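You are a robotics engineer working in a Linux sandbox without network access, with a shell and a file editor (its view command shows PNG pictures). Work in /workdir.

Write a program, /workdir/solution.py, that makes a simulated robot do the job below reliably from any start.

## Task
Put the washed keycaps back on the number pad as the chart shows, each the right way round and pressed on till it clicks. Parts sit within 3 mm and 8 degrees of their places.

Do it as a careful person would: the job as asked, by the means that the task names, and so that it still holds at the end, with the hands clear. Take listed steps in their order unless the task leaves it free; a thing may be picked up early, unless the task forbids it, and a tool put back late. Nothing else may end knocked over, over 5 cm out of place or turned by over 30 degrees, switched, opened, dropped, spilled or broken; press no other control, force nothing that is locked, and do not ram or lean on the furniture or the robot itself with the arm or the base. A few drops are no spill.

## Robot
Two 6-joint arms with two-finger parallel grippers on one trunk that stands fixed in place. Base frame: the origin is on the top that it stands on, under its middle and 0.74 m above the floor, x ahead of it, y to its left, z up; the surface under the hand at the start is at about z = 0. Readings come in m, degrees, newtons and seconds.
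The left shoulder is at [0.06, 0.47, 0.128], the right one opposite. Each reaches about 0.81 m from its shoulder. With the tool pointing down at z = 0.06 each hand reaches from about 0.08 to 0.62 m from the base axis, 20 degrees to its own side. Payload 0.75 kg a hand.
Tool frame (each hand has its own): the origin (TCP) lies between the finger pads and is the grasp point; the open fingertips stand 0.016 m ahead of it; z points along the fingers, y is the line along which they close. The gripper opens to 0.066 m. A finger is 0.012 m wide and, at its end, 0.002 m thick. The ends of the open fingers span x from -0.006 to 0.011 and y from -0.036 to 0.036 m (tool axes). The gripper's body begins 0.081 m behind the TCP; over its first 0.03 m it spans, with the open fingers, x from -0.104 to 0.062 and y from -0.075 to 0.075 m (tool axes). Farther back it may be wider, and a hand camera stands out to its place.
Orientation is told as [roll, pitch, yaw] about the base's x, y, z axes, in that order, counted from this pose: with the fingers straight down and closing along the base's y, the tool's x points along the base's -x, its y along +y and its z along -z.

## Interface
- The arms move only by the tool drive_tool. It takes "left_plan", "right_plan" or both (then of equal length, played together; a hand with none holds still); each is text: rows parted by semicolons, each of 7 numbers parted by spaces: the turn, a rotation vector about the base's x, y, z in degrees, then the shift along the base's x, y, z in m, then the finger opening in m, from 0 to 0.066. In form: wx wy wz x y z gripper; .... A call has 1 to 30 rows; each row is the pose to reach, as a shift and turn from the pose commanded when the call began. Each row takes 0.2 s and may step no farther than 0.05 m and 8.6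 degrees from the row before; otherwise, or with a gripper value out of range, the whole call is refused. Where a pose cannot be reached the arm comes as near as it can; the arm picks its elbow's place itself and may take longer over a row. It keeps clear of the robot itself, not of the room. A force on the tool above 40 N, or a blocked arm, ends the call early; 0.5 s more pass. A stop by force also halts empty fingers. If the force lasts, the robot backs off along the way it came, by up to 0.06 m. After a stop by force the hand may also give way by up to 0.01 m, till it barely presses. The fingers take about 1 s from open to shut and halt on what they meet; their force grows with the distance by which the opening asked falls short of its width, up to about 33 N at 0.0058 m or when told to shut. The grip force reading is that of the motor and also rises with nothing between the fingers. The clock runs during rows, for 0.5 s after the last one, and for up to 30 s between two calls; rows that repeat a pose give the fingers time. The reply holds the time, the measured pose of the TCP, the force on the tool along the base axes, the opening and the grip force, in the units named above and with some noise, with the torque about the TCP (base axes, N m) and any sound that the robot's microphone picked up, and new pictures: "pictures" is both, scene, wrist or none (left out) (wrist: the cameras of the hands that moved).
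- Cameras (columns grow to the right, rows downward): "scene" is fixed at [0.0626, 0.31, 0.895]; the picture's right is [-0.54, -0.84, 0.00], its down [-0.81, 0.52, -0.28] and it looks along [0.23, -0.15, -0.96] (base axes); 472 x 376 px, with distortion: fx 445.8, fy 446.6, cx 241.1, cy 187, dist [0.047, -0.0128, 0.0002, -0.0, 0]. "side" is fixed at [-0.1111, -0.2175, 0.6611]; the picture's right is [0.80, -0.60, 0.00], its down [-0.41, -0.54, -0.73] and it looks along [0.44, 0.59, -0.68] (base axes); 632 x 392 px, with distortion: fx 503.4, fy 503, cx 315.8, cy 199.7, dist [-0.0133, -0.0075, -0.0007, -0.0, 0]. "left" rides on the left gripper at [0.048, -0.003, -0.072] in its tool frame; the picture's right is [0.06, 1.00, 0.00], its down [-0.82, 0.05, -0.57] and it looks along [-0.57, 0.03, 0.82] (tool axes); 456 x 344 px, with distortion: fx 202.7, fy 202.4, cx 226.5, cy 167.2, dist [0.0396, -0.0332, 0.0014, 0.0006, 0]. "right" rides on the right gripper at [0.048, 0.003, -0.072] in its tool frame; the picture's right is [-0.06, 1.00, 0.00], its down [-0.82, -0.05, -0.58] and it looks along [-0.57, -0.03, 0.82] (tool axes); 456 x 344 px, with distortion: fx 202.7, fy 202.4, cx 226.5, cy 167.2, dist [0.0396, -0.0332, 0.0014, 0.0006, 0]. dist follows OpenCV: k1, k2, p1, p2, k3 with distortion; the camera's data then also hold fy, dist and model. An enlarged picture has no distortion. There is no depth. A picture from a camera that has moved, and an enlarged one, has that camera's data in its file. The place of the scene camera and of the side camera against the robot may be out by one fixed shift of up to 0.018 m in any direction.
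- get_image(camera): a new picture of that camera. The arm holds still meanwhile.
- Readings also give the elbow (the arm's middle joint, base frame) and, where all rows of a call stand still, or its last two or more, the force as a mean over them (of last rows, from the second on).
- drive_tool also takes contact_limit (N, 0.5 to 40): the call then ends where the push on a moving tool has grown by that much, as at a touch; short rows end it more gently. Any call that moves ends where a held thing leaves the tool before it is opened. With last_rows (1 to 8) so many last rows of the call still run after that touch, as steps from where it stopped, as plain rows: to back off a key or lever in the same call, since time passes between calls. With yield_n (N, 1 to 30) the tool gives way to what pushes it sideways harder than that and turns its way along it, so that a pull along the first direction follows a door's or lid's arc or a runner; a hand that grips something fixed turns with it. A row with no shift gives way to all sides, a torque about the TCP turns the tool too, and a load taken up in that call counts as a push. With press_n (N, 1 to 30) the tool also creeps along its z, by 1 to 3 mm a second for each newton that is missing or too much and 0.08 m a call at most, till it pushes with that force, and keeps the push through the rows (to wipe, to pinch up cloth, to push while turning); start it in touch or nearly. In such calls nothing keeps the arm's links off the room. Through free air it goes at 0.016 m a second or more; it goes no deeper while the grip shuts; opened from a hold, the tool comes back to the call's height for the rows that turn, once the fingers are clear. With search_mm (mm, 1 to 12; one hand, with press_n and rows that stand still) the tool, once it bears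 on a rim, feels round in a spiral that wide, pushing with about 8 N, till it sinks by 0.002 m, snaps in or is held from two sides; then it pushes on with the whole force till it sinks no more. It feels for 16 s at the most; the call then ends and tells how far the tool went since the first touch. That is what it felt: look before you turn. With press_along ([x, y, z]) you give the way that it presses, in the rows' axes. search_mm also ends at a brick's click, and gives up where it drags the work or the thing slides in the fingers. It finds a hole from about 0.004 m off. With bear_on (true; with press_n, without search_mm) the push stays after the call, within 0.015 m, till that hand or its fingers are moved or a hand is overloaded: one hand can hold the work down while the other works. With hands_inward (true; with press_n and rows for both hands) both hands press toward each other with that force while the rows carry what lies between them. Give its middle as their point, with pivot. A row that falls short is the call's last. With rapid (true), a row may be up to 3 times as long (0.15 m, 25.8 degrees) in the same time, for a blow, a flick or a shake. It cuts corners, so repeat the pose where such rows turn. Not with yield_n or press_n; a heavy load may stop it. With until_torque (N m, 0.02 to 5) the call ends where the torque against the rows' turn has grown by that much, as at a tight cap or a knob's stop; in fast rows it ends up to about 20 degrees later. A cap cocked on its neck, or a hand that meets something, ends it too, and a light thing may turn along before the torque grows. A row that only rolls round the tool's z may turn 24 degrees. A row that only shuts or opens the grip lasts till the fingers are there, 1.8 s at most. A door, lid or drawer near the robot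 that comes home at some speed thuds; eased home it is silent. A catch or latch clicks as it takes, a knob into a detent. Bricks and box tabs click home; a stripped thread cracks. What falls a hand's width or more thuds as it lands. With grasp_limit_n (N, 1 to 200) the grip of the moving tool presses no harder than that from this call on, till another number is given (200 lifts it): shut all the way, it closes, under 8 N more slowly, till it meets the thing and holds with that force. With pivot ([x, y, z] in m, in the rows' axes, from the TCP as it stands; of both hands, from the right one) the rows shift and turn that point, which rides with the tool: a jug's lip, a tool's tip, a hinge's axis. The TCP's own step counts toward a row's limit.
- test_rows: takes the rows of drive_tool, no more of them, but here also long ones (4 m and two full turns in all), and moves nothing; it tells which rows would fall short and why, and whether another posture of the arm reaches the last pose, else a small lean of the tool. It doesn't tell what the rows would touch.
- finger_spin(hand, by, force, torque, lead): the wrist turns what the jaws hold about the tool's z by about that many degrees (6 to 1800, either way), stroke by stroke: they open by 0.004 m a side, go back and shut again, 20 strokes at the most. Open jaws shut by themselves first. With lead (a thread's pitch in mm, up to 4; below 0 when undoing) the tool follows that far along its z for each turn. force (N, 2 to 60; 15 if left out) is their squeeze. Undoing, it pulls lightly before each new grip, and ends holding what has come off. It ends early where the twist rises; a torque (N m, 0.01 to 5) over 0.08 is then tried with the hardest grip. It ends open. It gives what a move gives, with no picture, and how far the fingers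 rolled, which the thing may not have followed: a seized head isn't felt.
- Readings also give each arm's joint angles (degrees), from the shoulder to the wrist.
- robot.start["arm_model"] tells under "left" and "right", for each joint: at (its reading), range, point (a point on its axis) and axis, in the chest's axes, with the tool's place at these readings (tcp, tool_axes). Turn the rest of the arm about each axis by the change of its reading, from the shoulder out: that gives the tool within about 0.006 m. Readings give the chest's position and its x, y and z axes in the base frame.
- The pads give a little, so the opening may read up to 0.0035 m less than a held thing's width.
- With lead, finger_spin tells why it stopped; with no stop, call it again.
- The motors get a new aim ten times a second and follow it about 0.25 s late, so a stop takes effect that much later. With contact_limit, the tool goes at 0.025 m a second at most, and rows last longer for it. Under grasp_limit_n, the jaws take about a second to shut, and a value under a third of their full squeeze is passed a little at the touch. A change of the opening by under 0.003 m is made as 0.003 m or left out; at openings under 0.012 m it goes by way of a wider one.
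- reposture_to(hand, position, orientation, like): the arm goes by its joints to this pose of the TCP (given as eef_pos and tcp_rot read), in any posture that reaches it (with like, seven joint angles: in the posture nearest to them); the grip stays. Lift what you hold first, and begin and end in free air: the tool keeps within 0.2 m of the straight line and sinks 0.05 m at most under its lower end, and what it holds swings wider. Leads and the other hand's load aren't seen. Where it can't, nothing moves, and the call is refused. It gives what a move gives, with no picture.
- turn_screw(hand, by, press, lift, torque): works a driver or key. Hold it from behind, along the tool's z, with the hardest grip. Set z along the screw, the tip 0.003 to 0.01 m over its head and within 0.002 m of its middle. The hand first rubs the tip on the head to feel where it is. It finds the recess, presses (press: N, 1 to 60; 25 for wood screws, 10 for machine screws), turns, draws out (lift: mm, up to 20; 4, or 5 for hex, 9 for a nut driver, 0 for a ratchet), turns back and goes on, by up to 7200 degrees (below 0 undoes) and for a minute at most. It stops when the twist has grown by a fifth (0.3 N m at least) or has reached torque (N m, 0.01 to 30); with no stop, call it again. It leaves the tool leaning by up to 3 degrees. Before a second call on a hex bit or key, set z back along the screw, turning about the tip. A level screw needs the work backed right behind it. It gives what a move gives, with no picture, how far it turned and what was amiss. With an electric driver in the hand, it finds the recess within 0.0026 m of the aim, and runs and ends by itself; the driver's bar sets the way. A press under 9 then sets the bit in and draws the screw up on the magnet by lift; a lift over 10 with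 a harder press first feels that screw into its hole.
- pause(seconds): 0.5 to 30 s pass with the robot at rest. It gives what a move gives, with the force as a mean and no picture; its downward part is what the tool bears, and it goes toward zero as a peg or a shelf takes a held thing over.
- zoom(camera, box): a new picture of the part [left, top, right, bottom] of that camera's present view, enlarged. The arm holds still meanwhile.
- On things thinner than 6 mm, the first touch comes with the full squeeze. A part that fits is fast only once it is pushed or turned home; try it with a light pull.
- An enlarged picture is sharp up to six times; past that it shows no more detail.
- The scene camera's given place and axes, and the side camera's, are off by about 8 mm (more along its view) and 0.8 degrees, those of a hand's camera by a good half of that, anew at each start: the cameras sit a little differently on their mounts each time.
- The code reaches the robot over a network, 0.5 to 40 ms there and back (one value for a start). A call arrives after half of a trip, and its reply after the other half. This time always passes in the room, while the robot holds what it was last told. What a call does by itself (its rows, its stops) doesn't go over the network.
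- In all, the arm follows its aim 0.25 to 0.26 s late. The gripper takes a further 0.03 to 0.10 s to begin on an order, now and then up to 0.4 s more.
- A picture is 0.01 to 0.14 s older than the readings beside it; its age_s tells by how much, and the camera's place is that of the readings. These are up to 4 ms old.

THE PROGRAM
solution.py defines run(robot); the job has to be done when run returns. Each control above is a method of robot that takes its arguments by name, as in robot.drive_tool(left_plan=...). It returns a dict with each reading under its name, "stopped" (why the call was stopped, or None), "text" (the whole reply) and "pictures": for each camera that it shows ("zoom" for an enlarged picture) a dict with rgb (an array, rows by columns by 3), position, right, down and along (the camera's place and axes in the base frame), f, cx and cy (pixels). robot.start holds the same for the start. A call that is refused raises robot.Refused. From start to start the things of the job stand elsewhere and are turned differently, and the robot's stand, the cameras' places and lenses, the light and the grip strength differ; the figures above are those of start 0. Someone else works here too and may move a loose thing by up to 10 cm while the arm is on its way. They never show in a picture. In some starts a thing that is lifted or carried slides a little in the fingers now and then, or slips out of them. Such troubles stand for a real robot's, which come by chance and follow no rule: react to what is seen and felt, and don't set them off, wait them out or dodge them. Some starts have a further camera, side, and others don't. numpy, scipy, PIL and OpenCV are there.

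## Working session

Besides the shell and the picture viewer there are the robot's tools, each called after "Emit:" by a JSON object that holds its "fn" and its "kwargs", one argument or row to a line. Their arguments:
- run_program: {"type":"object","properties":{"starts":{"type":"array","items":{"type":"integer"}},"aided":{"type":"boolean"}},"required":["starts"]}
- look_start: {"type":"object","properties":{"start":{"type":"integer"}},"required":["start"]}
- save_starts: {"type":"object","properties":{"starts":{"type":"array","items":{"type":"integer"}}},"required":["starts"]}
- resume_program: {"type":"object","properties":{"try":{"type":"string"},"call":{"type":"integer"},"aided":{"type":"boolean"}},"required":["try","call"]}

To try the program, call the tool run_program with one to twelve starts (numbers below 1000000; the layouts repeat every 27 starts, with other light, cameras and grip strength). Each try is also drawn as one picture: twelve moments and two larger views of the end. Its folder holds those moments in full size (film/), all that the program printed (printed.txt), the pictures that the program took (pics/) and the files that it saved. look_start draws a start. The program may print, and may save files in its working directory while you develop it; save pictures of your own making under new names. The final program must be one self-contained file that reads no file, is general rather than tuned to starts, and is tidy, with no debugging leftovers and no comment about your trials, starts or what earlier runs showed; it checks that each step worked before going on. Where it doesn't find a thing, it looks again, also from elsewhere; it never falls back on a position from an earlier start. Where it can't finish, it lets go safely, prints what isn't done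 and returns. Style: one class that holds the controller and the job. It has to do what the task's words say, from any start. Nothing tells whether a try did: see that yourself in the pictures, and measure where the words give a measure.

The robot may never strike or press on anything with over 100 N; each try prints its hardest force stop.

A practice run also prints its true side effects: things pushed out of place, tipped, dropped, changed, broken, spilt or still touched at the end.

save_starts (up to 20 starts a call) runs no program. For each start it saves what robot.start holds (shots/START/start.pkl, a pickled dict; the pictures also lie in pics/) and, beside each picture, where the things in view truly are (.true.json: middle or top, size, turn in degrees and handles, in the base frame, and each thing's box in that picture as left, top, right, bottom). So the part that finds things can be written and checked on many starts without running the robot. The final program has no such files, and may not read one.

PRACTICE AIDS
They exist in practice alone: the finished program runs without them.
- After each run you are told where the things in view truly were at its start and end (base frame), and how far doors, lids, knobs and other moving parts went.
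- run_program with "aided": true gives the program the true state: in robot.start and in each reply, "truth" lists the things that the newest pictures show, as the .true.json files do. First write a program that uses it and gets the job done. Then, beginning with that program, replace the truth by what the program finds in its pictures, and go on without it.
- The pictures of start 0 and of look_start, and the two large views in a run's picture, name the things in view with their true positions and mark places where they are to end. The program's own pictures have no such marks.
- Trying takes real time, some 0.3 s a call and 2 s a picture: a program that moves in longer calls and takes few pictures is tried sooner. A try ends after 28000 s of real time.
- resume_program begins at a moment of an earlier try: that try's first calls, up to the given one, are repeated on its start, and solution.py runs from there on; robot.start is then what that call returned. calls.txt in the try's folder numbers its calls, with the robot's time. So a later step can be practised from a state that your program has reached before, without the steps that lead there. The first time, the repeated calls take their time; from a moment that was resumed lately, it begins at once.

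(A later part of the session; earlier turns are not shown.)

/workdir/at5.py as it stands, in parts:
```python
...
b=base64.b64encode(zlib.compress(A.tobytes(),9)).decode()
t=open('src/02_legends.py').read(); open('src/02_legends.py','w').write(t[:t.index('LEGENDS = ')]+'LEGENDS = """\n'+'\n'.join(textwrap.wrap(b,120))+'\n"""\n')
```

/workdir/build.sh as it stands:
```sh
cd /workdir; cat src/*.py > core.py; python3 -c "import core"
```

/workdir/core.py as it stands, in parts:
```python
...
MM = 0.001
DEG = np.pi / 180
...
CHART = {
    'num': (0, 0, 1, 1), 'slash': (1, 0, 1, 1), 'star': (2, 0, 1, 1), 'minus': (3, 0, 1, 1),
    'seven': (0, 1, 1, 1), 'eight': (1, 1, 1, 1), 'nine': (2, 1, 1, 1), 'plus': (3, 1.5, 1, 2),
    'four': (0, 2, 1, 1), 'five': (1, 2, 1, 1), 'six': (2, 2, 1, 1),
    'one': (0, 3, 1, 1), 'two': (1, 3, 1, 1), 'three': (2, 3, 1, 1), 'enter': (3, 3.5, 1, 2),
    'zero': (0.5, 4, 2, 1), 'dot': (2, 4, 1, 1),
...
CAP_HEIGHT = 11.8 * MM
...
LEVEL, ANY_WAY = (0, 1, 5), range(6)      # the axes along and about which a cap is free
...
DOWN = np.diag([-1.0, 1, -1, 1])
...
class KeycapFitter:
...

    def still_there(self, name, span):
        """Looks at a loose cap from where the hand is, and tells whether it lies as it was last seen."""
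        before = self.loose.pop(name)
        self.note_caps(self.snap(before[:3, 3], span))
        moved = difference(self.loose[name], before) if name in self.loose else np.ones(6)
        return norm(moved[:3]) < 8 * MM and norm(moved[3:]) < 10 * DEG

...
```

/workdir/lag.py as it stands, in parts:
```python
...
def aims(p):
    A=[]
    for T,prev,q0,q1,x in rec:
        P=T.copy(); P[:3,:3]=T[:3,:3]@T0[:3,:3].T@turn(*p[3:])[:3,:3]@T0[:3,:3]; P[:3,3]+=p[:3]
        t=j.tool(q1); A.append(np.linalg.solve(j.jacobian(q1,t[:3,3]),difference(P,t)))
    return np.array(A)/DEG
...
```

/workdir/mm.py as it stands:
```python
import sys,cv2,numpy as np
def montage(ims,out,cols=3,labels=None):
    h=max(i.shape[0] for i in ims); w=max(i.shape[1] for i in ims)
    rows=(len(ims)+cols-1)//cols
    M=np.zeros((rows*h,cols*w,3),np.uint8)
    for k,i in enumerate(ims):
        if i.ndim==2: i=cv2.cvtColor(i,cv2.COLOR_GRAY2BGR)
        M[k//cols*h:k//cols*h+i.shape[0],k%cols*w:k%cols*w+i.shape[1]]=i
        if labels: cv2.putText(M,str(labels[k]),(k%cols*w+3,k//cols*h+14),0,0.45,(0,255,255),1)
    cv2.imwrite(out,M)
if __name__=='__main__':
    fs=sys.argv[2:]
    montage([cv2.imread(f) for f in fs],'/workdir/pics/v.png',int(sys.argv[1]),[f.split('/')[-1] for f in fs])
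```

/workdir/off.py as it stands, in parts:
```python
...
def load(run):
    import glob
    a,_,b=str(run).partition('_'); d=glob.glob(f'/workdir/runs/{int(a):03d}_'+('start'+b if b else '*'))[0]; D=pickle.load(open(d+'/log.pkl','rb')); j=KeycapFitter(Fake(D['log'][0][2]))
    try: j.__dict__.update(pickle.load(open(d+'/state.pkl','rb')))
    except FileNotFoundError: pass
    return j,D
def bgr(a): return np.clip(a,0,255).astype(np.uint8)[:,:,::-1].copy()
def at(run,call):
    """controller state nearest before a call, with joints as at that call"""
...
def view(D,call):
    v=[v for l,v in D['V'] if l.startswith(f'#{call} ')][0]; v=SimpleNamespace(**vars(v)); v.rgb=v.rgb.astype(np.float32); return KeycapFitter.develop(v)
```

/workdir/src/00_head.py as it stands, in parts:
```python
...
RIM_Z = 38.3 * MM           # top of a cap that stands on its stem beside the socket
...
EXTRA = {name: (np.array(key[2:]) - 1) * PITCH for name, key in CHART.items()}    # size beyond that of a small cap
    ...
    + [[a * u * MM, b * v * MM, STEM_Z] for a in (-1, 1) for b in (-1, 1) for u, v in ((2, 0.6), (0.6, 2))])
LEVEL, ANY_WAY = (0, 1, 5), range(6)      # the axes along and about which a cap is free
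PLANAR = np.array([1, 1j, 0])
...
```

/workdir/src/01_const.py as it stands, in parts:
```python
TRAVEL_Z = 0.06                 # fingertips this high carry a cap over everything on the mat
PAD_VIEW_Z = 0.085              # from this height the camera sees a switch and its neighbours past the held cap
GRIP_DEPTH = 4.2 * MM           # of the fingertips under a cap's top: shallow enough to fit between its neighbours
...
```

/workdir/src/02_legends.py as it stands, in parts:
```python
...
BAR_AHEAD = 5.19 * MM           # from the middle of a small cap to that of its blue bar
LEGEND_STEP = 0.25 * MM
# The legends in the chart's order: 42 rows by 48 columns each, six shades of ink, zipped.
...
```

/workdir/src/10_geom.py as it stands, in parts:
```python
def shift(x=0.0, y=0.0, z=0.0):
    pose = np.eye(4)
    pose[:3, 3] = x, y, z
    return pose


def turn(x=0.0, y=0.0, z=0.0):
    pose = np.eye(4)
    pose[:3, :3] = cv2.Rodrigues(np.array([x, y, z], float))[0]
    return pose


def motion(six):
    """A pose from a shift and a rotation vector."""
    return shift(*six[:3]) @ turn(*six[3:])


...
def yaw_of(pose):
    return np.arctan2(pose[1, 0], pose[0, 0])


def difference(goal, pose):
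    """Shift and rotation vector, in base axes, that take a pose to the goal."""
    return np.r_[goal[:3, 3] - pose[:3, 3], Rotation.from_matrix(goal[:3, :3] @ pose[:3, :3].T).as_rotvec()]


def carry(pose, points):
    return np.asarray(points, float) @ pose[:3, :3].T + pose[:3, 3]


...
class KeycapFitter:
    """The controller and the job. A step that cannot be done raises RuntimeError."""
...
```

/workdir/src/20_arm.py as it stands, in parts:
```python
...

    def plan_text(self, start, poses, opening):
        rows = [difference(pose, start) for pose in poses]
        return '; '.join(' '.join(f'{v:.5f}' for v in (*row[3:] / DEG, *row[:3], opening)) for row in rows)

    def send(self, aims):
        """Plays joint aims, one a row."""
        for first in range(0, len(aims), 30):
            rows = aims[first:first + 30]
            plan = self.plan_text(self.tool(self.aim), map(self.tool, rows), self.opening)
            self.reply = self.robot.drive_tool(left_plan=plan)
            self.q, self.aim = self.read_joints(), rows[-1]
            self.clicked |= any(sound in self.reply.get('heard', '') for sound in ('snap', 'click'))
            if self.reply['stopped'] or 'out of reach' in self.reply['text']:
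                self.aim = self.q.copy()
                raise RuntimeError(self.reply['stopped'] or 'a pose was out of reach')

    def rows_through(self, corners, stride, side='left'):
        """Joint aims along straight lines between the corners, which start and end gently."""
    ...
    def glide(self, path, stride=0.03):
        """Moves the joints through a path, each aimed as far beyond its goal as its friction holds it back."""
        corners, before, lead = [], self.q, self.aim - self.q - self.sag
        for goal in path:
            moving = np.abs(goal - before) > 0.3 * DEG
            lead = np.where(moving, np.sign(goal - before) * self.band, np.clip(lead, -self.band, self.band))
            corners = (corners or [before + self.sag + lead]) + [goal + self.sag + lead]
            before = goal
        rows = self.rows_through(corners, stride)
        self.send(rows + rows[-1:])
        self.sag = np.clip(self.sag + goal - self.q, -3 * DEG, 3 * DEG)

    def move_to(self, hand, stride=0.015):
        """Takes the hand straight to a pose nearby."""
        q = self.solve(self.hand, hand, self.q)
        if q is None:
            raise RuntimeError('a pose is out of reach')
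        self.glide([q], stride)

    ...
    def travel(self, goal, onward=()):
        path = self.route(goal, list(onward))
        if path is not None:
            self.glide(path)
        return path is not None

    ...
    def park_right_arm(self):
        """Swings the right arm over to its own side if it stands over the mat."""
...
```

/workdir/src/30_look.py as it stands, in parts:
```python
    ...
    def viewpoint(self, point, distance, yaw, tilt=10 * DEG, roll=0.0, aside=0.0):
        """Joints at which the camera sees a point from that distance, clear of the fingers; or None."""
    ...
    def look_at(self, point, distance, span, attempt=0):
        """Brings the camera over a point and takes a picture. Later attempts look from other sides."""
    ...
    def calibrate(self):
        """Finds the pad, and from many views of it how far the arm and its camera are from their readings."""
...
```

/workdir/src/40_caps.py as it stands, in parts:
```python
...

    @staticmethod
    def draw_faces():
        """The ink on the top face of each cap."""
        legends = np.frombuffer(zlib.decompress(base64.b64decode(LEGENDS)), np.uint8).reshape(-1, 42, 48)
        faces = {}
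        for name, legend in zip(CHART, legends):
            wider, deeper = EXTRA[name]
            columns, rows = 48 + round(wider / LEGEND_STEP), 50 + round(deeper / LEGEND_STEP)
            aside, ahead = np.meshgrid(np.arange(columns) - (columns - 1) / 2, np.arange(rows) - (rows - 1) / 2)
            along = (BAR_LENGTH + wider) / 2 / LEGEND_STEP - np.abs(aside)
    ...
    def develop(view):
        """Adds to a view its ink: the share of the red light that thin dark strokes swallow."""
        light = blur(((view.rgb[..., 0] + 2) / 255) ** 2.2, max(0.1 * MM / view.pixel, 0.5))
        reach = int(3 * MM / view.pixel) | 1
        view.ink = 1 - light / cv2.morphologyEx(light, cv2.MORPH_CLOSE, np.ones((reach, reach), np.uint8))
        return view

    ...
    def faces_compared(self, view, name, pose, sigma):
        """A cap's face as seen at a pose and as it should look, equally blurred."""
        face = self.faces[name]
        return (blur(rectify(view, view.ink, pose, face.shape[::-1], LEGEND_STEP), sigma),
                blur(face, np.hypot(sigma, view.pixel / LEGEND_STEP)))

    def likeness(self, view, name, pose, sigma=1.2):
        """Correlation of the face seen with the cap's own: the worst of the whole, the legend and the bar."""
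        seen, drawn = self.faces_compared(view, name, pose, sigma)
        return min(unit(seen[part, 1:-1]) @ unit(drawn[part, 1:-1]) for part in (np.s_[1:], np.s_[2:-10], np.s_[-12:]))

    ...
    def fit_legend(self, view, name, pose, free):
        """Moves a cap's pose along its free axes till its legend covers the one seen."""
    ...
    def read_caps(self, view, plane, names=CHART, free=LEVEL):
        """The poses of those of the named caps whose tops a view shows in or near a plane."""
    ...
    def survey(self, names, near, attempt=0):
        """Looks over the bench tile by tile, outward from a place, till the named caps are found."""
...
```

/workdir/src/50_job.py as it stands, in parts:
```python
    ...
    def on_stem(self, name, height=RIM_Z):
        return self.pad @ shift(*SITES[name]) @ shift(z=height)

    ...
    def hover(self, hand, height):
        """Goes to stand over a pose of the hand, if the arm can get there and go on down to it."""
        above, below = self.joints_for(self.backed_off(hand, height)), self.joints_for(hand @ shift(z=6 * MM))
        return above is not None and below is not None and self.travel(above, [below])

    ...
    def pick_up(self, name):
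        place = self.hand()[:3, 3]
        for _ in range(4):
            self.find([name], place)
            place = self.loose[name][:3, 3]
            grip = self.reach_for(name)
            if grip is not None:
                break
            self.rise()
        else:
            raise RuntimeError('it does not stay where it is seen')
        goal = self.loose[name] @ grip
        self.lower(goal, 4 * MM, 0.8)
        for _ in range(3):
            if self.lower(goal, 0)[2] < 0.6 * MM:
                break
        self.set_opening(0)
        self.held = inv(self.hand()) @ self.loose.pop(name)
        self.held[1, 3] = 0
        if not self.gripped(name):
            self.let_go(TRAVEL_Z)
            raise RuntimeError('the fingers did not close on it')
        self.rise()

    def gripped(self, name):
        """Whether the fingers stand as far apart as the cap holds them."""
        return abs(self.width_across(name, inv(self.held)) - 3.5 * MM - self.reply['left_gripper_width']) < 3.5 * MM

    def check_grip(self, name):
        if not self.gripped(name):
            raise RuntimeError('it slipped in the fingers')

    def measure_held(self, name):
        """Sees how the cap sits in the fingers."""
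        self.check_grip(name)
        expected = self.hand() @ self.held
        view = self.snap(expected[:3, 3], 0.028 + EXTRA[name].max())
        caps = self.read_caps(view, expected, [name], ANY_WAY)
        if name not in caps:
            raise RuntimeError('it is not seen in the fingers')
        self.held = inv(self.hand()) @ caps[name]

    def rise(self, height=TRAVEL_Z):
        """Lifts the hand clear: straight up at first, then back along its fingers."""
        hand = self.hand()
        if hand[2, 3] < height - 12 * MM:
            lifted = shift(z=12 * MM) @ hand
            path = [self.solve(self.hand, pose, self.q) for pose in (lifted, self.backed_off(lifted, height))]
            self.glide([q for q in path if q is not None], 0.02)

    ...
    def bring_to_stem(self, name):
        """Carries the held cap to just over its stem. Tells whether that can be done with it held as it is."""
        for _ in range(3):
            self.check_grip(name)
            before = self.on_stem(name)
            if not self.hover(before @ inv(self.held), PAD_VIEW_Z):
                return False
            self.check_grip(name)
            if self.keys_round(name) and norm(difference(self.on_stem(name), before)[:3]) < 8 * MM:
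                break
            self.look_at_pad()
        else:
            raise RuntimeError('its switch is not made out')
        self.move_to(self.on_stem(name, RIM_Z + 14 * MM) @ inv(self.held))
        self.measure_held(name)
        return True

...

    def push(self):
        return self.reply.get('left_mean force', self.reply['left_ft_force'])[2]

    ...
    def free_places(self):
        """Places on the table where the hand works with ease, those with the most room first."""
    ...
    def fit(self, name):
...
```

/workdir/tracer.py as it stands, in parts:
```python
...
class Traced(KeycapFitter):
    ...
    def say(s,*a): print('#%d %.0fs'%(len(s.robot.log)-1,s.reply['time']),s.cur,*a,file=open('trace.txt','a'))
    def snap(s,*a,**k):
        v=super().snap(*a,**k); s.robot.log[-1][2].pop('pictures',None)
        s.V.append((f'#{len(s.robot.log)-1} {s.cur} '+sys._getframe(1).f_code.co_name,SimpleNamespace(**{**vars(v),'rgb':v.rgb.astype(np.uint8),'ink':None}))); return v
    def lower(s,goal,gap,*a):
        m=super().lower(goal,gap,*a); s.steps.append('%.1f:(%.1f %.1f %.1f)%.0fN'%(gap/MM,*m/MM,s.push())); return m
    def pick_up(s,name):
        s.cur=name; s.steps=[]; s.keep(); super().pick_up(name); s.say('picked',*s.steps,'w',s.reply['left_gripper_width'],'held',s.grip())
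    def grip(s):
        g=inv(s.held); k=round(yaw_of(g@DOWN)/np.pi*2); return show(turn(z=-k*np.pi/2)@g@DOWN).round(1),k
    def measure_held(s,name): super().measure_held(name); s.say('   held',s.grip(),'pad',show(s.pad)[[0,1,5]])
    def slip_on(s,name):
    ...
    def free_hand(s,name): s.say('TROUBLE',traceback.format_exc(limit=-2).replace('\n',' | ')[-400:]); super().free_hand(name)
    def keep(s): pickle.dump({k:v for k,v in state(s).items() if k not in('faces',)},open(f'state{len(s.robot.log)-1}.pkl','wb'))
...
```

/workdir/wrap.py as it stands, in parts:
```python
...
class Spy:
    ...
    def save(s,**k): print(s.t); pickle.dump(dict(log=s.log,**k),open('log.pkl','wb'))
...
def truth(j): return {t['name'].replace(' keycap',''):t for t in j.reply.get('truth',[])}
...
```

View /workdir/pics/v.png

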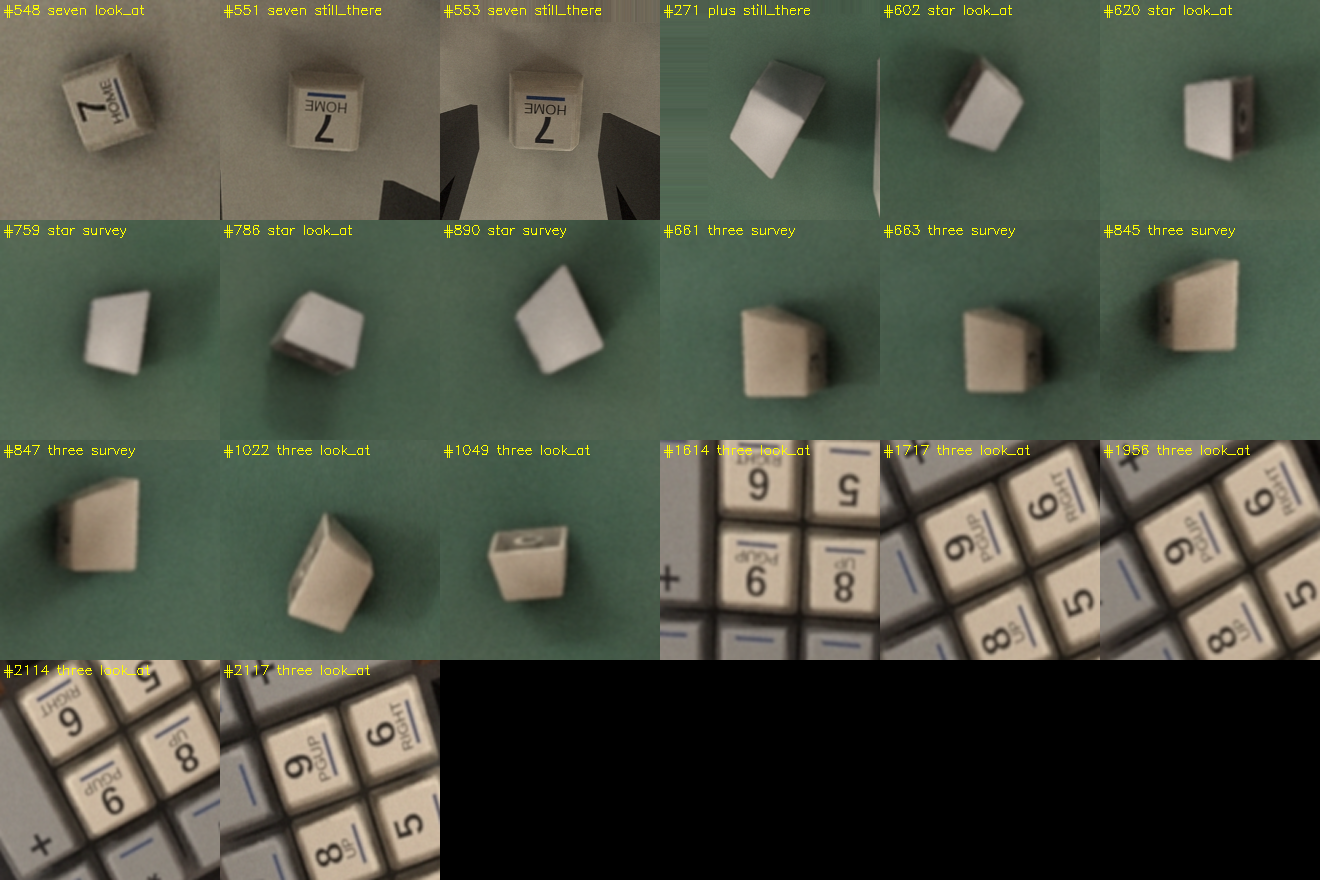

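```bash
cd /workdir && grep -E "star" runs/020_start1/trace.txt | grep -v TROUBLE | cut -c1-250 | sed 's/array//g; s/  */ /g'; grep -E "star|three|nine|slash" runs/020_start2/trace.txt | grep -v TROUBLE | cut -c1-330 | sed 's/array//g; s/  */ /g'; cat > d2.py <<'E'
from off import *
j,D=at('20_1',153)
for k in range(144,156):
    f,a,x=D['log'][k]
    if f=='drive_tool':
        t=[t for t in x['truth'] if t['name'].startswith('star')]
        print(k,a['left_plan'].split(';')[-1],x['left_eef_pos'],x['left_joint angles'],x['left_ft_force'],t and [t[0][q] for q in('centre','yaw','tilt')])
print(j.band/DEG,j.sag/DEG)
E
python3 d2.py
```

```text
#146 143s star picked 4.0:(-0.9 -1.1 5.2)1N 0.0:(-0.6 1.1 -1.8)0N w 0.0152 held (([ 0.8, 0. , -6. , -0. , -0. , 0.1]), -2)
#151 147s star held (([ 1.7, -0.6, -6. , 0.8, -4.4, -1. ]), 2) pad [299.23 250.23 -89.61]
#128 135s slash picked 4.0:(1.2 1.1 4.2)2N 0.0:(0.7 0.8 0.6)1N 0.0:(-0.7 0.7 -2.3)1N w 0.0146 held (([-0.9, -0. , -6.6, -0.1, 0.2, 0. ]), 0)
#133 139s slash held (([-1.9, 0.1, -6. , 1.5, 6.5, -0.3]), 0) pad [252.16 147.46 -89.29]
#139 146s slash slip True 7.0:(-2.2 2.0 6.9)5N 2.8:(-1.8 0.8 1.6)1N 1.6:(-1.8 0.5 0.8)0N 0.8:(-0.8 0.0 -0.1)0N -2.4:(0.2 -0.5 -0.9)1N -1.9:(0.9 -0.7 -1.2)2N
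#144 153s slash press False 34.5[ 0 -1 12] 34.2[-1 -1 21] 34.1[ 0 -1 30] 34.0[ 0 -1 32] 34.4[-1 0 1]
#150 158s slash held (([-2.5, 0. , -4.3, 0.1, 7.1, -1. ]), 0) pad [252.84 147.53 -89.28]
#157 167s slash slip True 7.0:(-1.5 2.2 5.1)1N 2.8:(-1.1 1.7 4.8)8N 1.6:(-0.9 1.4 4.7)14N 0.8:(-0.1 -1.7 1.0)11N -2.4:(0.6 -2.3 -0.1)17N 0.4:(0.7 -2.4 -0.2)16N 0.3:(0.1 -2.5 -2.1)7N
#162 173s slash press False 33.8[ 1 -4 13] 33.3[ 0 -4 21] 32.7[-1 -4 26] 32.4[ 0 -2 30] 32.8[ 0 -3 5]
#168 179s slash held (([-1.2, -0.1, -6.3, 0.1, 6.1, -0.9]), 0) pad [252.69 147.89 -89.08]
#171 183s slash slip True 7.0:(0.3 1.3 6.5)1N 2.8:(0.1 0.7 2.2)2N -2.4:(-0.2 -0.5 -1.7)2N
#174 187s slash press True 35.0[ 1 -2 14] 34.1[ 1 -3 20] 34.6[ 0 0 -1]
#177 190s slash done pad [252. 149. -88.24]
#196 214s star picked 4.0:(2.0 -0.7 6.8)1N 0.0:(1.7 -2.1 2.7)2N 0.0:(0.9 -1.0 -0.4)1N w 0.0156 held (([-1. , -0. , -4.3, -0.1, 30.2, -0.2]), -1)
#201 220s star held (([-2.8, 0.6, -7.7, 5.5, 43. , 0.6]), -1) pad [251.75 148.75 -88.22]
#211 232s star slip False 7.0:(-10.1 -6.6 6.5)1N 2.8:(-5.1 -4.8 3.9)1N 1.6:(-3.9 -3.8 3.2)5N 0.8:(-4.0 -3.5 3.2)10N -2.4:(-3.9 -3.7 2.5)18N 3.0:(-3.8 -3.8 2.5)17N 3.0:(-3.6 -3.7 2.6)16N 3.1:(-3.6 -3.7 2.5)14N 3.0:(-3.5 -3.8 2.4)14N 2.9:(-3.3 -3.7 2.4)14N
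#217 238s star held (([-2.2, 0.6, -5.6, 9.7, 33.5, 1.5]), -1) pad [252.26 148.91 -88.23]
#226 249s star slip False 7.0:(0.2 -0.3 4.3)-1N 2.8:(-0.6 -1.0 2.7)-2N 1.6:(0.7 0.1 2.3)-0N -2.4:(-0.1 -2.3 1.7)0N 0.7:(-0.0 -0.6 1.0)1N -0.0:(-0.3 -0.2 0.8)2N -0.2:(-0.3 -0.2 0.8)3N -0.2:(-0.2 -0.2 0.8)3N -0.2:(-0.1 -0.2 0.8)6N
#232 255s star held (([-2.2, -0.3, -5.3, 0.2, 33.7, -0.7]), -1) pad [252.15 149. -87.97]
#240 264s star slip False 7.0:(0.4 1.1 7.3)1N 2.8:(-0.4 -0.4 2.4)0N -2.4:(0.7 -1.4 0.2)3N -0.8:(0.7 -1.5 0.2)4N -0.8:(0.8 -1.5 0.2)4N -0.8:(0.7 -1.6 0.2)6N 0.7:(0.2 -1.1 0.1)4N -0.9:(0.1 -1.2 0.0)6N
#327 376s nine picked 4.0:(-0.4 0.6 3.6)2N 0.0:(0.5 0.4 0.0)1N w 0.0141 held (([-0.9, 0. , -3.1, 0.2, 30. , 0.3]), -2)
#491 578s three picked 4.0:(0.5 0.4 3.4)1N 0.0:(-0.0 2.1 -2.1)0N w 0.0148 held (([ 1.3, 0. , -6.2, 0.3, -0.1, 0.2]), 1)
#581 689s star picked 4.0:(-1.6 0.5 3.9)2N 0.0:(-1.4 0.4 0.1)2N w 0.0143 held (([-0.4, 0. , -5.1, 0.2, 0.1, -0.4]), 0)
#586 696s star held (([-0.6, -0.1, -5.1, 0.4, -0.8, -0.2]), 0) pad [247.95 152.63 -90.8 ]
#591 702s star slip True 7.0:(0.4 0.8 7.8)2N 2.8:(0.2 1.1 1.2)1N 1.6:(-1.4 0.6 1.1)-0N 0.8:(-1.4 0.6 0.9)1N -2.4:(-0.6 1.1 -2.0)1N
#593 705s star press True 34.3[ 0 0 14] 34.5[-1 1 0]
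#596 708s star done pad [247.15 153.11 -90.66]
#628 748s nine picked 4.0:(-0.5 1.7 4.4)1N 0.0:(-0.2 1.0 -0.1)2N w 0.0141 held (([-0.6, -0. , -5.3, -0.3, -0. , 0.1]), -2)
#1120 1092s nine picked 4.0:(0.5 0.8 3.7)2N 0.0:(-0.2 1.1 0.4)2N w 0.0141 held (([ 0.6, -0. , -5.1, -0.2, -0.1, 0.2]), -2)
#1606 1470s nine picked 4.0:(-0.6 0.3 3.3)1N 0.0:(-1.4 0.7 -0.6)1N w 0.0141 held (([ 1. , 0. , -4.9, 0.2, -0.2, 0. ]), 1)
144  0.12153 -0.26857 -0.20829 0.00043 0.00069 -0.00511 0.02600 [0.2619, 0.1273, 0.0223] [59.1, 16.8, 0.0, 109.2, 1.0, 50.7, 119.1] [-0.1, 0.4, 0.5] [[0.267, 0.133, 0.006], -124.0, 0]
145  0.00000 0.00000 0.00000 0.00000 0.00000 0.00000 0.00000 [0.2623, 0.1273, 0.0224] [59.1, 16.7, 0.0, 109.2, 0.9, 50.6, 119.1] [-0.3, 0.3, 5.0] [[0.265, 0.133, 0.006], -123.0, 1]
146  -1.41307 -0.72984 -0.05900 0.00276 -0.00329 0.06523 0.00000 [0.2629, 0.1273, 0.0757] [59.1, 11.8, 0.0, 104.9, 0.7, 60.3, 119.1] [0.4, 0.1, -1.7] [[0.266, 0.133, 0.059], -123.0, 1]
148  -0.18408 1.83811 33.99012 0.06794 0.11548 0.02002 0.00000 [0.3335, 0.2377, 0.1025] [40.0, 2.9, 0.0, 111.2, 0.8, 62.9, 133.7] [2.6, -1.9, -0.9] [[0.336, 0.24, 0.087], -90.0, 2]
150  0.17547 0.28628 0.71905 0.00116 -0.00032 -0.04612 0.00000 [0.3347, 0.2386, 0.0636] [39.7, 6.0, 0.0, 115.7, 1.0, 54.4, 133.8] [0.1, -1.1, 1.4] [[0.337, 0.241, 0.047], -89.0, 2]
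152  4.32122 1.09257 -1.05192 -0.00044 -0.00130 -0.00843 0.00000 [0.332, 0.2402, 0.0554] [41.0, 8.4, 0.0, 114.2, -1.7, 57.3, 136.1] [-3.6, 2.1, 7.1] [[0.335, 0.244, 0.04], -90.0, 4]
153  0.40013 -0.06120 -0.39768 0.00123 -0.00194 -0.00469 0.00000 [0.3333, 0.233, 0.0545] [41.9, 9.1, 0.0, 113.3, -2.1, 57.0, 136.3] [-0.5, 0.0, 4.0] [[0.34, 0.241, 0.03], -94.0, 26]
154  -1.51216 -1.36341 -0.10006 0.00473 -0.00437 0.05535 0.00000 [0.3373, 0.2302, 0.1024] [41.9, 5.2, 0.0, 108.3, -2.1, 65.1, 136.2] [-0.1, 1.3, -1.5] [[0.425, 0.212, 0.008], 29.0, 100]
[0.03 0.52 0.45 0.4  0.21 0.07] [-0.2  -0.2  -0.6   0.17  0.33 -0.54]
```

```bash
cd /workdir && cat > d3.py <<'E'
from off import *
import re
for run in ('20_0','20_1','20_2','20_3'):
    j,D=at(run,200); out=[]; last=None
    for line in open(at.d+'/trace.txt'):
        m=re.match(r'#(\d+) \S+ (\w+) +(picked|held).*?\(array\(\[(.*?)\]',line)
        if not m: continue
        c,n,kind,g=int(m[1]),m[2],m[3],np.array(eval(m[4]))
        if kind=='picked': last=g; continue
        if last is None: continue
        t=[t for t in D['log'][c-1][2]['truth'] if t['name'].startswith(n+' key')]
        d=g-last; last=None
        out.append('%s[%.1f %.1f|%.0f %.0f]%s'%(n,d[0],d[2],d[3],d[4],t[0]['tilt'] if t else '-'))
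    print(run,' '.join(out))
E
python3 d3.py
```

```text
20_0 slash[0.2 0.8|2 -1]1 star[-0.2 0.7|1 2]0 eight[-1.6 1.0|-0 1]0 nine[0.7 -0.1|-3 -8]1 plus[0.3 1.2|1 -3]0 four[0.0 0.0|-2 1]0 five[0.6 1.0|0 -1]1 six[0.4 -0.1|1 -1]1 one[0.3 0.4|1 -2]1 two[0.0 0.4|-1 -0]1 three[-0.3 0.2|0 -2]1 zero[-0.3 1.3|-0 -0]- dot[0.6 0.3|0 -2]- num[0.2 -0.7|-1 1]0 seven[0.0 -0.2|0 -1]1 enter[0.4 1.1|-1 1]0
20_1 slash[-0.1 0.0|-0 0]1 star[0.9 0.0|1 -4]2 minus[-2.0 -0.7|12 27]1 eight[0.7 -0.3|1 -1]1 nine[0.1 0.4|0 -2]0 plus[0.4 -0.1|-1 0]0 five[0.4 -0.3|-1 -0]1 one[0.5 -0.7|0 -1]1 two[0.2 -0.4|-0 0]1 three[0.1 -0.1|0 -1]1 enter[0.0 0.1|-0 1]0 zero[1.7 -1.1|0 0]- dot[0.2 -0.4|1 -0]- minus[0.3 0.0|1 -1]1 four[0.0 0.0|-2 -2]1 six[0.0 -0.4|-0 0]0
20_2 num[0.4 -0.2|-1 -2]1 slash[-1.0 0.6|2 6]0 star[-1.8 -3.4|6 13]1 seven[0.7 -1.5|-1 -2]0 eight[-0.3 0.3|0 0]1 plus[0.0 -0.7|0 -1]1 four[1.1 -0.7|5 -5]1 five[0.0 -0.3|-0 -0]1 six[0.2 -0.4|0 -0]0 one[0.0 0.4|1 -0]1 two[1.0 -0.8|0 -0]0 enter[-0.2 0.7|-1 0]0 zero[0.6 -0.5|2 -1]- dot[0.5 -0.6|-2 -2]- star[-0.2 0.0|0 -1]0 minus[-1.1 1.8|1 1]0
20_3 num[0.4 -1.2|1 -1]0 slash[0.3 -0.2|-1 -3]0 star[1.4 0.5|-2 -6]0 minus[-1.5 -0.1|-10 17]0 eight[0.8 -1.1|-1 -3]1 nine[1.0 -1.0|-1 -1]1 plus[-0.8 0.4|0 -1]1 four[0.8 -1.3|-1 -2]1 five[0.1 0.2|0 -0]0 six[0.0 -0.3|0 -0]0 one[0.9 -0.3|2 -1]0 two[0.1 0.1|-3 -1]3 three[-0.1 -0.1|-0 0]1 enter[-0.1 -0.5|0 -0]0 dot[-0.1 3.0|-5 -2]- minus[-1.6 0.9|7 -25]0 zero[-0.1 0.2|0 0]- seven[0.1 -0.8|1 -1]0 minus[0.1 -0.2|0 -1]0
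```

```bash
cd /workdir && python3 - <<'E'
p='src/20_arm.py'; s=open(p).read()
s=s.replace('''    def plan_text(self, start, poses, opening):
        rows = [difference(pose, start) for pose in poses]
        return '; '.join(' '.join(f'{v:.5f}' for v in (*row[3:] / DEG, *row[:3], opening)) for row in rows)
''','''    @staticmethod
    def plan_text(start, poses, opening):
        """Rows for the robot. Their turns run on past 180 degrees without a jump."""
        rows = [difference(pose, start) for pose in poses]
        for before, row in zip(rows, rows[1:]):
            if norm(row[3:] - before[3:]) > np.pi:
                row[3:] *= 1 - 2 * np.pi / norm(row[3:])
        return '; '.join(' '.join(f'{v:.5f}' for v in (*row[3:] / DEG, *row[:3], opening)) for row in rows)
''')
s=s.replace('''        for first in range(0, len(aims), 30):
            rows = aims[first:first + 30]
''','''        for rows in np.array_split(aims, (len(aims) + 21) // 22):
''')
s=s.replace('''        rows = self.rows_through(corners, stride)
        self.send(rows + rows[-1:])
        self.sag''','''        rows = self.rows_through(corners, stride)
        self.send(corners[:1] + rows + rows[-1:])
        self.sag''')
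open(p,'w').write(s)

p='src/40_caps.py'; s=open(p).read()
s=s.replace('''        view.ink = 1 - light / cv2.morphologyEx(light, cv2.MORPH_CLOSE, np.ones((reach, reach), np.uint8))
''','''        darkness = 1 - light / cv2.morphologyEx(light, cv2.MORPH_CLOSE, np.ones((reach, reach), np.uint8))
        view.ink = np.maximum(darkness - float(min(FLOOR / view.pixel, FMAX)), 0)
''')
open(p,'w').write(s)
p='src/02_legends.py'; s=open(p).read()
s=s.replace('LEGEND_STEP =','FLOOR, FMAX = 0.035 * MM, 0.2\nLEGEND_STEP =',1)
open(p,'w').write(s)
E
sh build.sh; cat > ds1.py <<'E'
# dataset of in-hand and close views
from off import *
import re
H=[];S=[]
for run in ('20_0','20_1','20_2','20_3'):
    j,D=at(run,200); picks={}
    for line in open(at.d+'/trace.txt'):
        m=re.match(r'#(\d+) \S+ (\w+) +picked.*?\(array\(\[(.*?)\]\), (-?\d)',line)
        if m: g=np.array(eval(m[3])); picks[int(m[1])]=inv(turn(z=int(m[4])*np.pi/2)@motion(g*np.repeat([MM,DEG],3))@DOWN)
    for l,v in D['V']:
        c,*n,f=l[1:].split(); c=int(c)
        if f=='measure_held':
            k=max(k for k in picks if k<c)
            if c-k<9: H.append((run,c,n[0],v,j.hand(v.q)@picks[k],j.hand(v.q),D['log'][c-1][2]['left_gripper_width']))
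        if f=='still_there': S.append((run,c,n[0],v))
pickle.dump((H,S),open('ds1.pkl','wb')); print(len(H),len(S))
E
python3 ds1.py; cat > ev2.py <<'E'
from off import *
H,S=pickle.load(open('ds1.pkl','rb')); j=KeycapFitter.__new__(KeycapFitter); j.faces=j.draw_faces()
def dev(v): v=SimpleNamespace(**vars(v)); v.rgb=v.rgb.astype(np.float32); return j.develop(v)
for fl,fm in ((0,0),(.035,.2),(.05,.3)):
    core.FLOOR=fl*MM; core.FMAX=fm; sc=[]
    for run,c,n,v in S:
        v=dev(v); j.read_caps(v,shift(z=CAP_HEIGHT)); sc.append((round(float(max([s for s,m,p in v.readings if m==n]+[0])),2),n))
    print(fl,fm,'table',sorted(sc)[:10])
    R=[]
    for run,c,n,v,exp,hand,w in H:
        v=dev(v); r=j.read_caps(v,exp,[n],(0,1,2,5))
        if n not in r: print('  miss',run,c,n); continue
        p=r[n]; q=j.fit_legend(v,n,p,ANY_WAY); wh=lambda p:np.dot(*map(unit,j.faces_compared(v,n,p,1.2)))
        g=inv(hand)@p; R.append((j.likeness(v,n,p),wh(q)-wh(p),*(inv(exp)@p)[:3,3]/MM,g[1,3]/MM,n))
    A=np.array([r[:-1] for r in R]); print('  held low',[(round(float(r[0]),2),r[-1]) for r in sorted(R)[:6]],'gain',np.sort(A[:,1])[-6:].round(3)*10,'mean',A[:,2:].mean(0),'sd',A[:,2:].std(0))
    print('  dz by name',{n:round(float(np.mean([r[4] for r in R if r[-1]==n])),1) for n in CHART})
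E
python3 ev2.py
```

```text
72 224
0 0 table [(0.0, 'four'), (0.0, 'minus'), (0.0, 'minus'), (0.0, 'minus'), (0.0, 'minus'), (0.0, 'minus'), (0.0, 'minus'), (0.0, 'minus'), (0.0, 'minus'), (0.0, 'minus')]
  miss 20_0 169 minus
  miss 20_0 537 minus
  miss 20_2 263 minus
  miss 20_3 498 zero
  miss 20_3 618 minus
  held low [(0.82, 'minus'), (0.82, 'minus'), (0.83, 'minus'), (0.84, 'minus'), (0.86, 'minus'), (0.86, 'minus')] gain [0.03 0.03 0.04 0.04 0.05 0.05] mean [-0.03 -0.09 -0.15  0.11] sd [0.32 0.31 0.75 0.15]
  dz by name {'num': 0.6, 'slash': -0.3, 'star': -0.1, 'minus': -0.7, 'seven': 0.3, 'eight': -0.1, 'nine': 0.0, 'plus': -0.3, 'four': 0.1, 'five': -0.3, 'six': 0.2, 'one': -0.3, 'two': 0.1, 'three': -0.1, 'enter': 0.0, 'zero': -0.0, 'dot': -1.1}
0.035 0.2 table [(0.0, 'slash'), (0.0, 'slash'), (0.0, 'zero'), (0.96, 'minus'), (0.97, 'plus'), (0.97, 'two'), (0.98, 'dot'), (0.98, 'enter'), (0.98, 'four'), (0.98, 'four')]
  held low [(0.95, 'minus'), (0.97, 'four'), (0.97, 'three'), (0.98, 'minus'), (0.98, 'zero'), (0.98, 'slash')] gain [0.01 0.01 0.01 0.02 0.03 0.04] mean [-0.05 -0.05 -0.14  0.1 ] sd [0.31 0.35 0.69 0.14]
  dz by name {'num': 0.4, 'slash': -0.2, 'star': -0.1, 'minus': -0.2, 'seven': 0.2, 'eight': -0.2, 'nine': 0.1, 'plus': -0.3, 'four': 0.2, 'five': -0.4, 'six': 0.1, 'one': -0.4, 'two': 0.1, 'three': -0.1, 'enter': 0.0, 'zero': -0.3, 'dot': -0.9}
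0.05 0.3 table [(0.0, 'slash'), (0.0, 'slash'), (0.0, 'zero'), (0.95, 'two'), (0.96, 'seven'), (0.96, 'zero'), (0.97, 'dot'), (0.97, 'dot'), (0.97, 'dot'), (0.97, 'dot')]
  held low [(0.94, 'minus'), (0.96, 'minus'), (0.96, 'zero'), (0.97, 'two'), (0.97, 'three'), (0.98, 'num')] gain [0.01 0.01 0.01 0.02 0.02 0.04] mean [-0.04  0.01 -0.15  0.1 ] sd [0.32 0.36 0.7  0.14]
  dz by name {'num': 0.4, 'slash': -0.1, 'star': -0.1, 'minus': 0.2, 'seven': 0.0, 'eight': -0.5, 'nine': -0.1, 'plus': -0.3, 'four': -0.0, 'five': -0.7, 'six': 0.1, 'one': -0.8, 'two': 0.0, 'three': -0.3, 'enter': -0.0, 'zero': -0.4, 'dot': -0.4}
```

```bash
cd /workdir && python3 ev1.py 15_0 15_1 15_2 15_3 | cut -c1-400; cat > d2.py <<'E'
from off import *
H,S=pickle.load(open('ds1.pkl','rb')); j=KeycapFitter.__new__(KeycapFitter); j.faces=j.draw_faces()
def dev(v): v=SimpleNamespace(**vars(v)); v.rgb=v.rgb.astype(np.float32); return j.develop(v)
ims=[];lab=[]
for run,c,n,v in S:
    if n in('slash','zero') and n not in j.read_caps(dev(v),shift(z=CAP_HEIGHT)): ims.append(bgr(v.rgb)); lab.append(f'{run} {c} {n}')
montage(ims,'pics/v.png',3,lab)
E
python3 d2.py
```

```text
15_0 0.12 s/tile; bars 1050 weak {}
15_1 0.09 s/tile; bars 989 weak {}
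15_2 0.09 s/tile; bars 1018 weak {}
15_3 0.11 s/tile; bars 1131 weak {}
[148 147   0] lowest true [(0.84, 'dot'), (0.91, 'enter'), (0.91, 'two'), (0.91, 'two'), (0.92, 'dot'), (0.92, 'seven'), (0.92, 'two'), (0.92, 'zero'), (0.93, 'dot'), (0.93, 'dot'), (0.93, 'enter'), (0.93, 'four'), (0.93, 'nine'), (0.93, 'nine'), (0.93, 'nine'), (0.93, 'seven'), (0.93, 'two'), (0.93, 'two'), (0.93, 'two'), (0.94, 'dot'), (0.94, 'dot'), (0.94, 'enter'), (0.94, 'enter'), (0.94, 'num
```

View /workdir/pics/v.png

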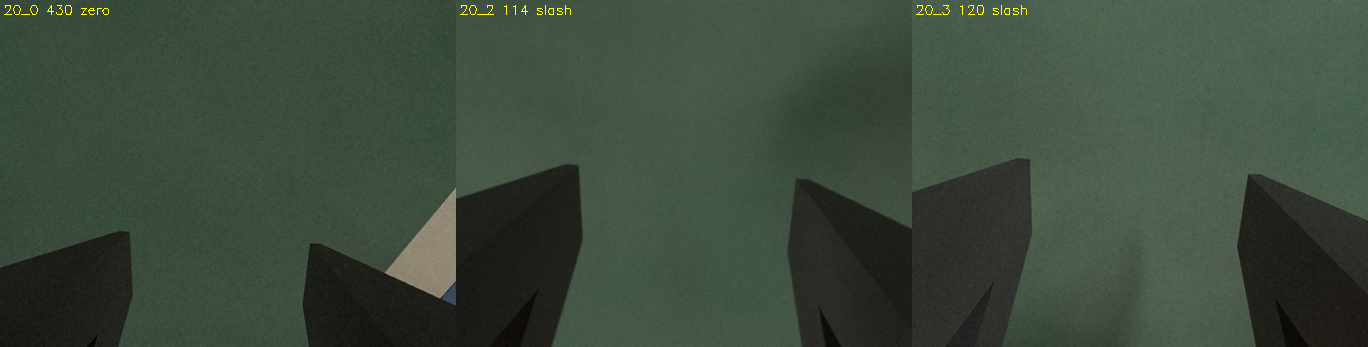

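```bash
cd /workdir && python3 - <<'E'
p='src/02_legends.py'; s=open(p).read()
s=s.replace('FLOOR, FMAX = 0.035 * MM, 0.2\n','')
open(p,'w').write(s)
p='src/40_caps.py'; s=open(p).read()
s=s.replace('''        view.ink = np.maximum(darkness - float(min(FLOOR / view.pixel, FMAX)), 0)
''','''        shading = float(min(0.035 * MM / view.pixel, 0.2))
        view.ink = np.maximum(darkness - shading, 0)
''')
open(p,'w').write(s)
p='src/00_head.py'; s=open(p).read()
s=s.replace("LEVEL, ANY_WAY = (0, 1, 5), range(6)      # the axes along and about which a cap is free","LEVEL, PARALLEL, ANY_WAY = (0, 1, 5), (0, 1, 2, 5), range(6)      # the axes along and about which a cap is free")
open(p,'w').write(s)

p='src/50_job.py'; s=open(p).read()
a=s.index("    def measure_held"); b=s.index("    def rise(")
s=s[:a]+'''    def measure_held(self, name):
        """Sees how the cap sits in the fingers. A legend tells little about tilt, so it must show one plainly."""
        self.check_grip(name)
        expected = self.hand() @ self.held
        view = self.snap(expected[:3, 3], 0.028 + EXTRA[name].max())
        poses = [self.read_caps(view, expected, [name], free).get(name) for free in (PARALLEL, ANY_WAY)]
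        scores = [0 if pose is None else self.likeness(view, name, pose) for pose in poses]
        if not any(scores):
            raise RuntimeError('it is not seen in the fingers')
        self.held = inv(self.hand()) @ poses[int(scores[1] > scores[0] + 0.02)]

'''+s[b:]
a=s.index("        self.move_to(self.on_stem(name, RIM_Z + 14"); b=s.index("    def push(")
s=s[:a]+'''        for _ in range(3):
            self.move_to(self.on_stem(name, RIM_Z + 15 * MM) @ inv(self.held))
            self.measure_held(name)
            miss = difference(self.on_stem(name), self.hand() @ self.held)
            if norm(miss[:2]) < 4 * MM and norm(miss[3:]) < 3 * DEG:
                break
        return True

    def slip_on(self, name):
        """Lowers the held cap between its neighbours till the stem is in its socket, and tells whether it is."""
        goal = self.on_stem(name) @ inv(self.held)
        miss = (self.hand() - goal)[:3, 3]
        for gap in (11.5, 10.5, 9.5):
            if norm(miss[:2]) > 1.5 * MM:
                miss = self.lower(goal, gap * MM, 0.8)
        self.lower(goal, 6.5 * MM, 0.8)
        free = min(self.push(), 3)
        for gap in (2.8, 1.6, 0.8):
            if self.push() > free + 4.5:
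                return False
            if norm(self.lower(goal, gap * MM)[:2]) < 0.9 * MM:
                break
        miss = self.lower(goal, -2.4 * MM, 0.5)
        for _ in range(5):
            if miss[2] < -1.2 * MM or self.push() > free + 10:
                break
            miss = self.lower(goal, miss[2] + (-1 if self.push() < free + 4 else 0.5) * MM)
        return miss[2] < -1.2 * MM

'''+s[b:]
s=s.replace("self.reply.get('left_mean force', self.reply['left_ft_force'])[2]","self.reply['left_ft_force'][2]")
open(p,'w').write(s)
p='src/01_const.py'; s=open(p).read()
s=s.replace("PAD_VIEW_Z = 0.085","PAD_VIEW_Z = 0.078")
open(p,'w').write(s)
E
sh build.sh; cat > solution.py <<'E'
import sys; sys.path.insert(0,'/workdir')
from tracer import *
def views_round(j,point,span,dist=.24):
    V=[j.look_at(point,dist,span)]
    if V[0] is None: return []
    yaw=yaw_of(j.hand()@DOWN)
    for tilt,aside in((-15,0),(10,.55),(35,0),(10,-.55)):
        for share,swing in itertools.product((1,.6),(0,25,-25)):
            q=j.viewpoint(point,dist,yaw+swing*DEG,(10+share*(tilt-10))*DEG,0,share*aside)
            if q is not None and j.travel(q): V.append(j.snap(point,span)); break
    return [SimpleNamespace(**{**vars(v),'rgb':v.rgb.astype(np.uint8),'ink':None}) for v in V]
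def run(robot):
    r=Spy(robot); j=Traced(r); sets=[]; rng=np.random.default_rng(int(abs(robot.start['left_eef_pos'][0])*1e4))
    def record(point,span):
        V=views_round(j,point,span)
        sets.append(dict(views=V,point=point,truth=truth(j),pad=j.pad.copy(),seated=set(j.seated),loose=dict(j.loose),call=len(r.log)-1)); j.keep()
    try:
        j.park_right_arm(); j.calibrate(); j.survey(CHART,j.pad[:3,3]); j.say(len(j.loose),'found')
        off=np.mean([np.array(truth(j)[n]['centre'])-j.loose[n][:3,3] for n in j.loose if n in truth(j)],0)
        names=[n for n in CHART if n not in('zero','dot')]
        for n in ['num','slash','star','minus','seven','eight']: j.fit(n)
        rest=[n for n in names if n not in j.seated]; rng.shuffle(rest)
        table=j.free_places()[0]
        for i,n in enumerate(rest):
            try:
                j.pick_up(n)
                if i%3==0: p=table+np.r_[rng.uniform(-.03,.03,2),0]; z=TRAVEL_Z
                else: p=carry(j.pad,np.r_[rng.uniform(-.035,.035),rng.uniform(-.045,.045),0]); z=rng.choice([.055,.065,.078])
                goal=shift(*(p-j.hand()[:3,3])[:2],.04-j.hand()[2,3])@j.hand()
                if not j.hover(goal,z): j.hover(j.on_stem(n)@inv(j.held),z)
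                j.opening=.026; j.held=None
                j.move_to(shift(*rng.uniform(-.02,.02,2),.005)@j.hand())
                j.rise(.1); t=truth(j).get(n); j.say('dropped',i%3==0,z,(p+off).round(3)*1000,t and (t['centre'],t['tilt']))
                if i%3==2: record(carry(j.pad,[0,0,.025]),.15)
            except (RuntimeError,r.Refused) as e: print(n,e); j.free_hand(n)
        record(table,.15)
    finally: r.save(V=j.V); pickle.dump(sets,open('sets.pkl','wb'))
E
cp solution.py drop.py
```

```text
(no output)
```

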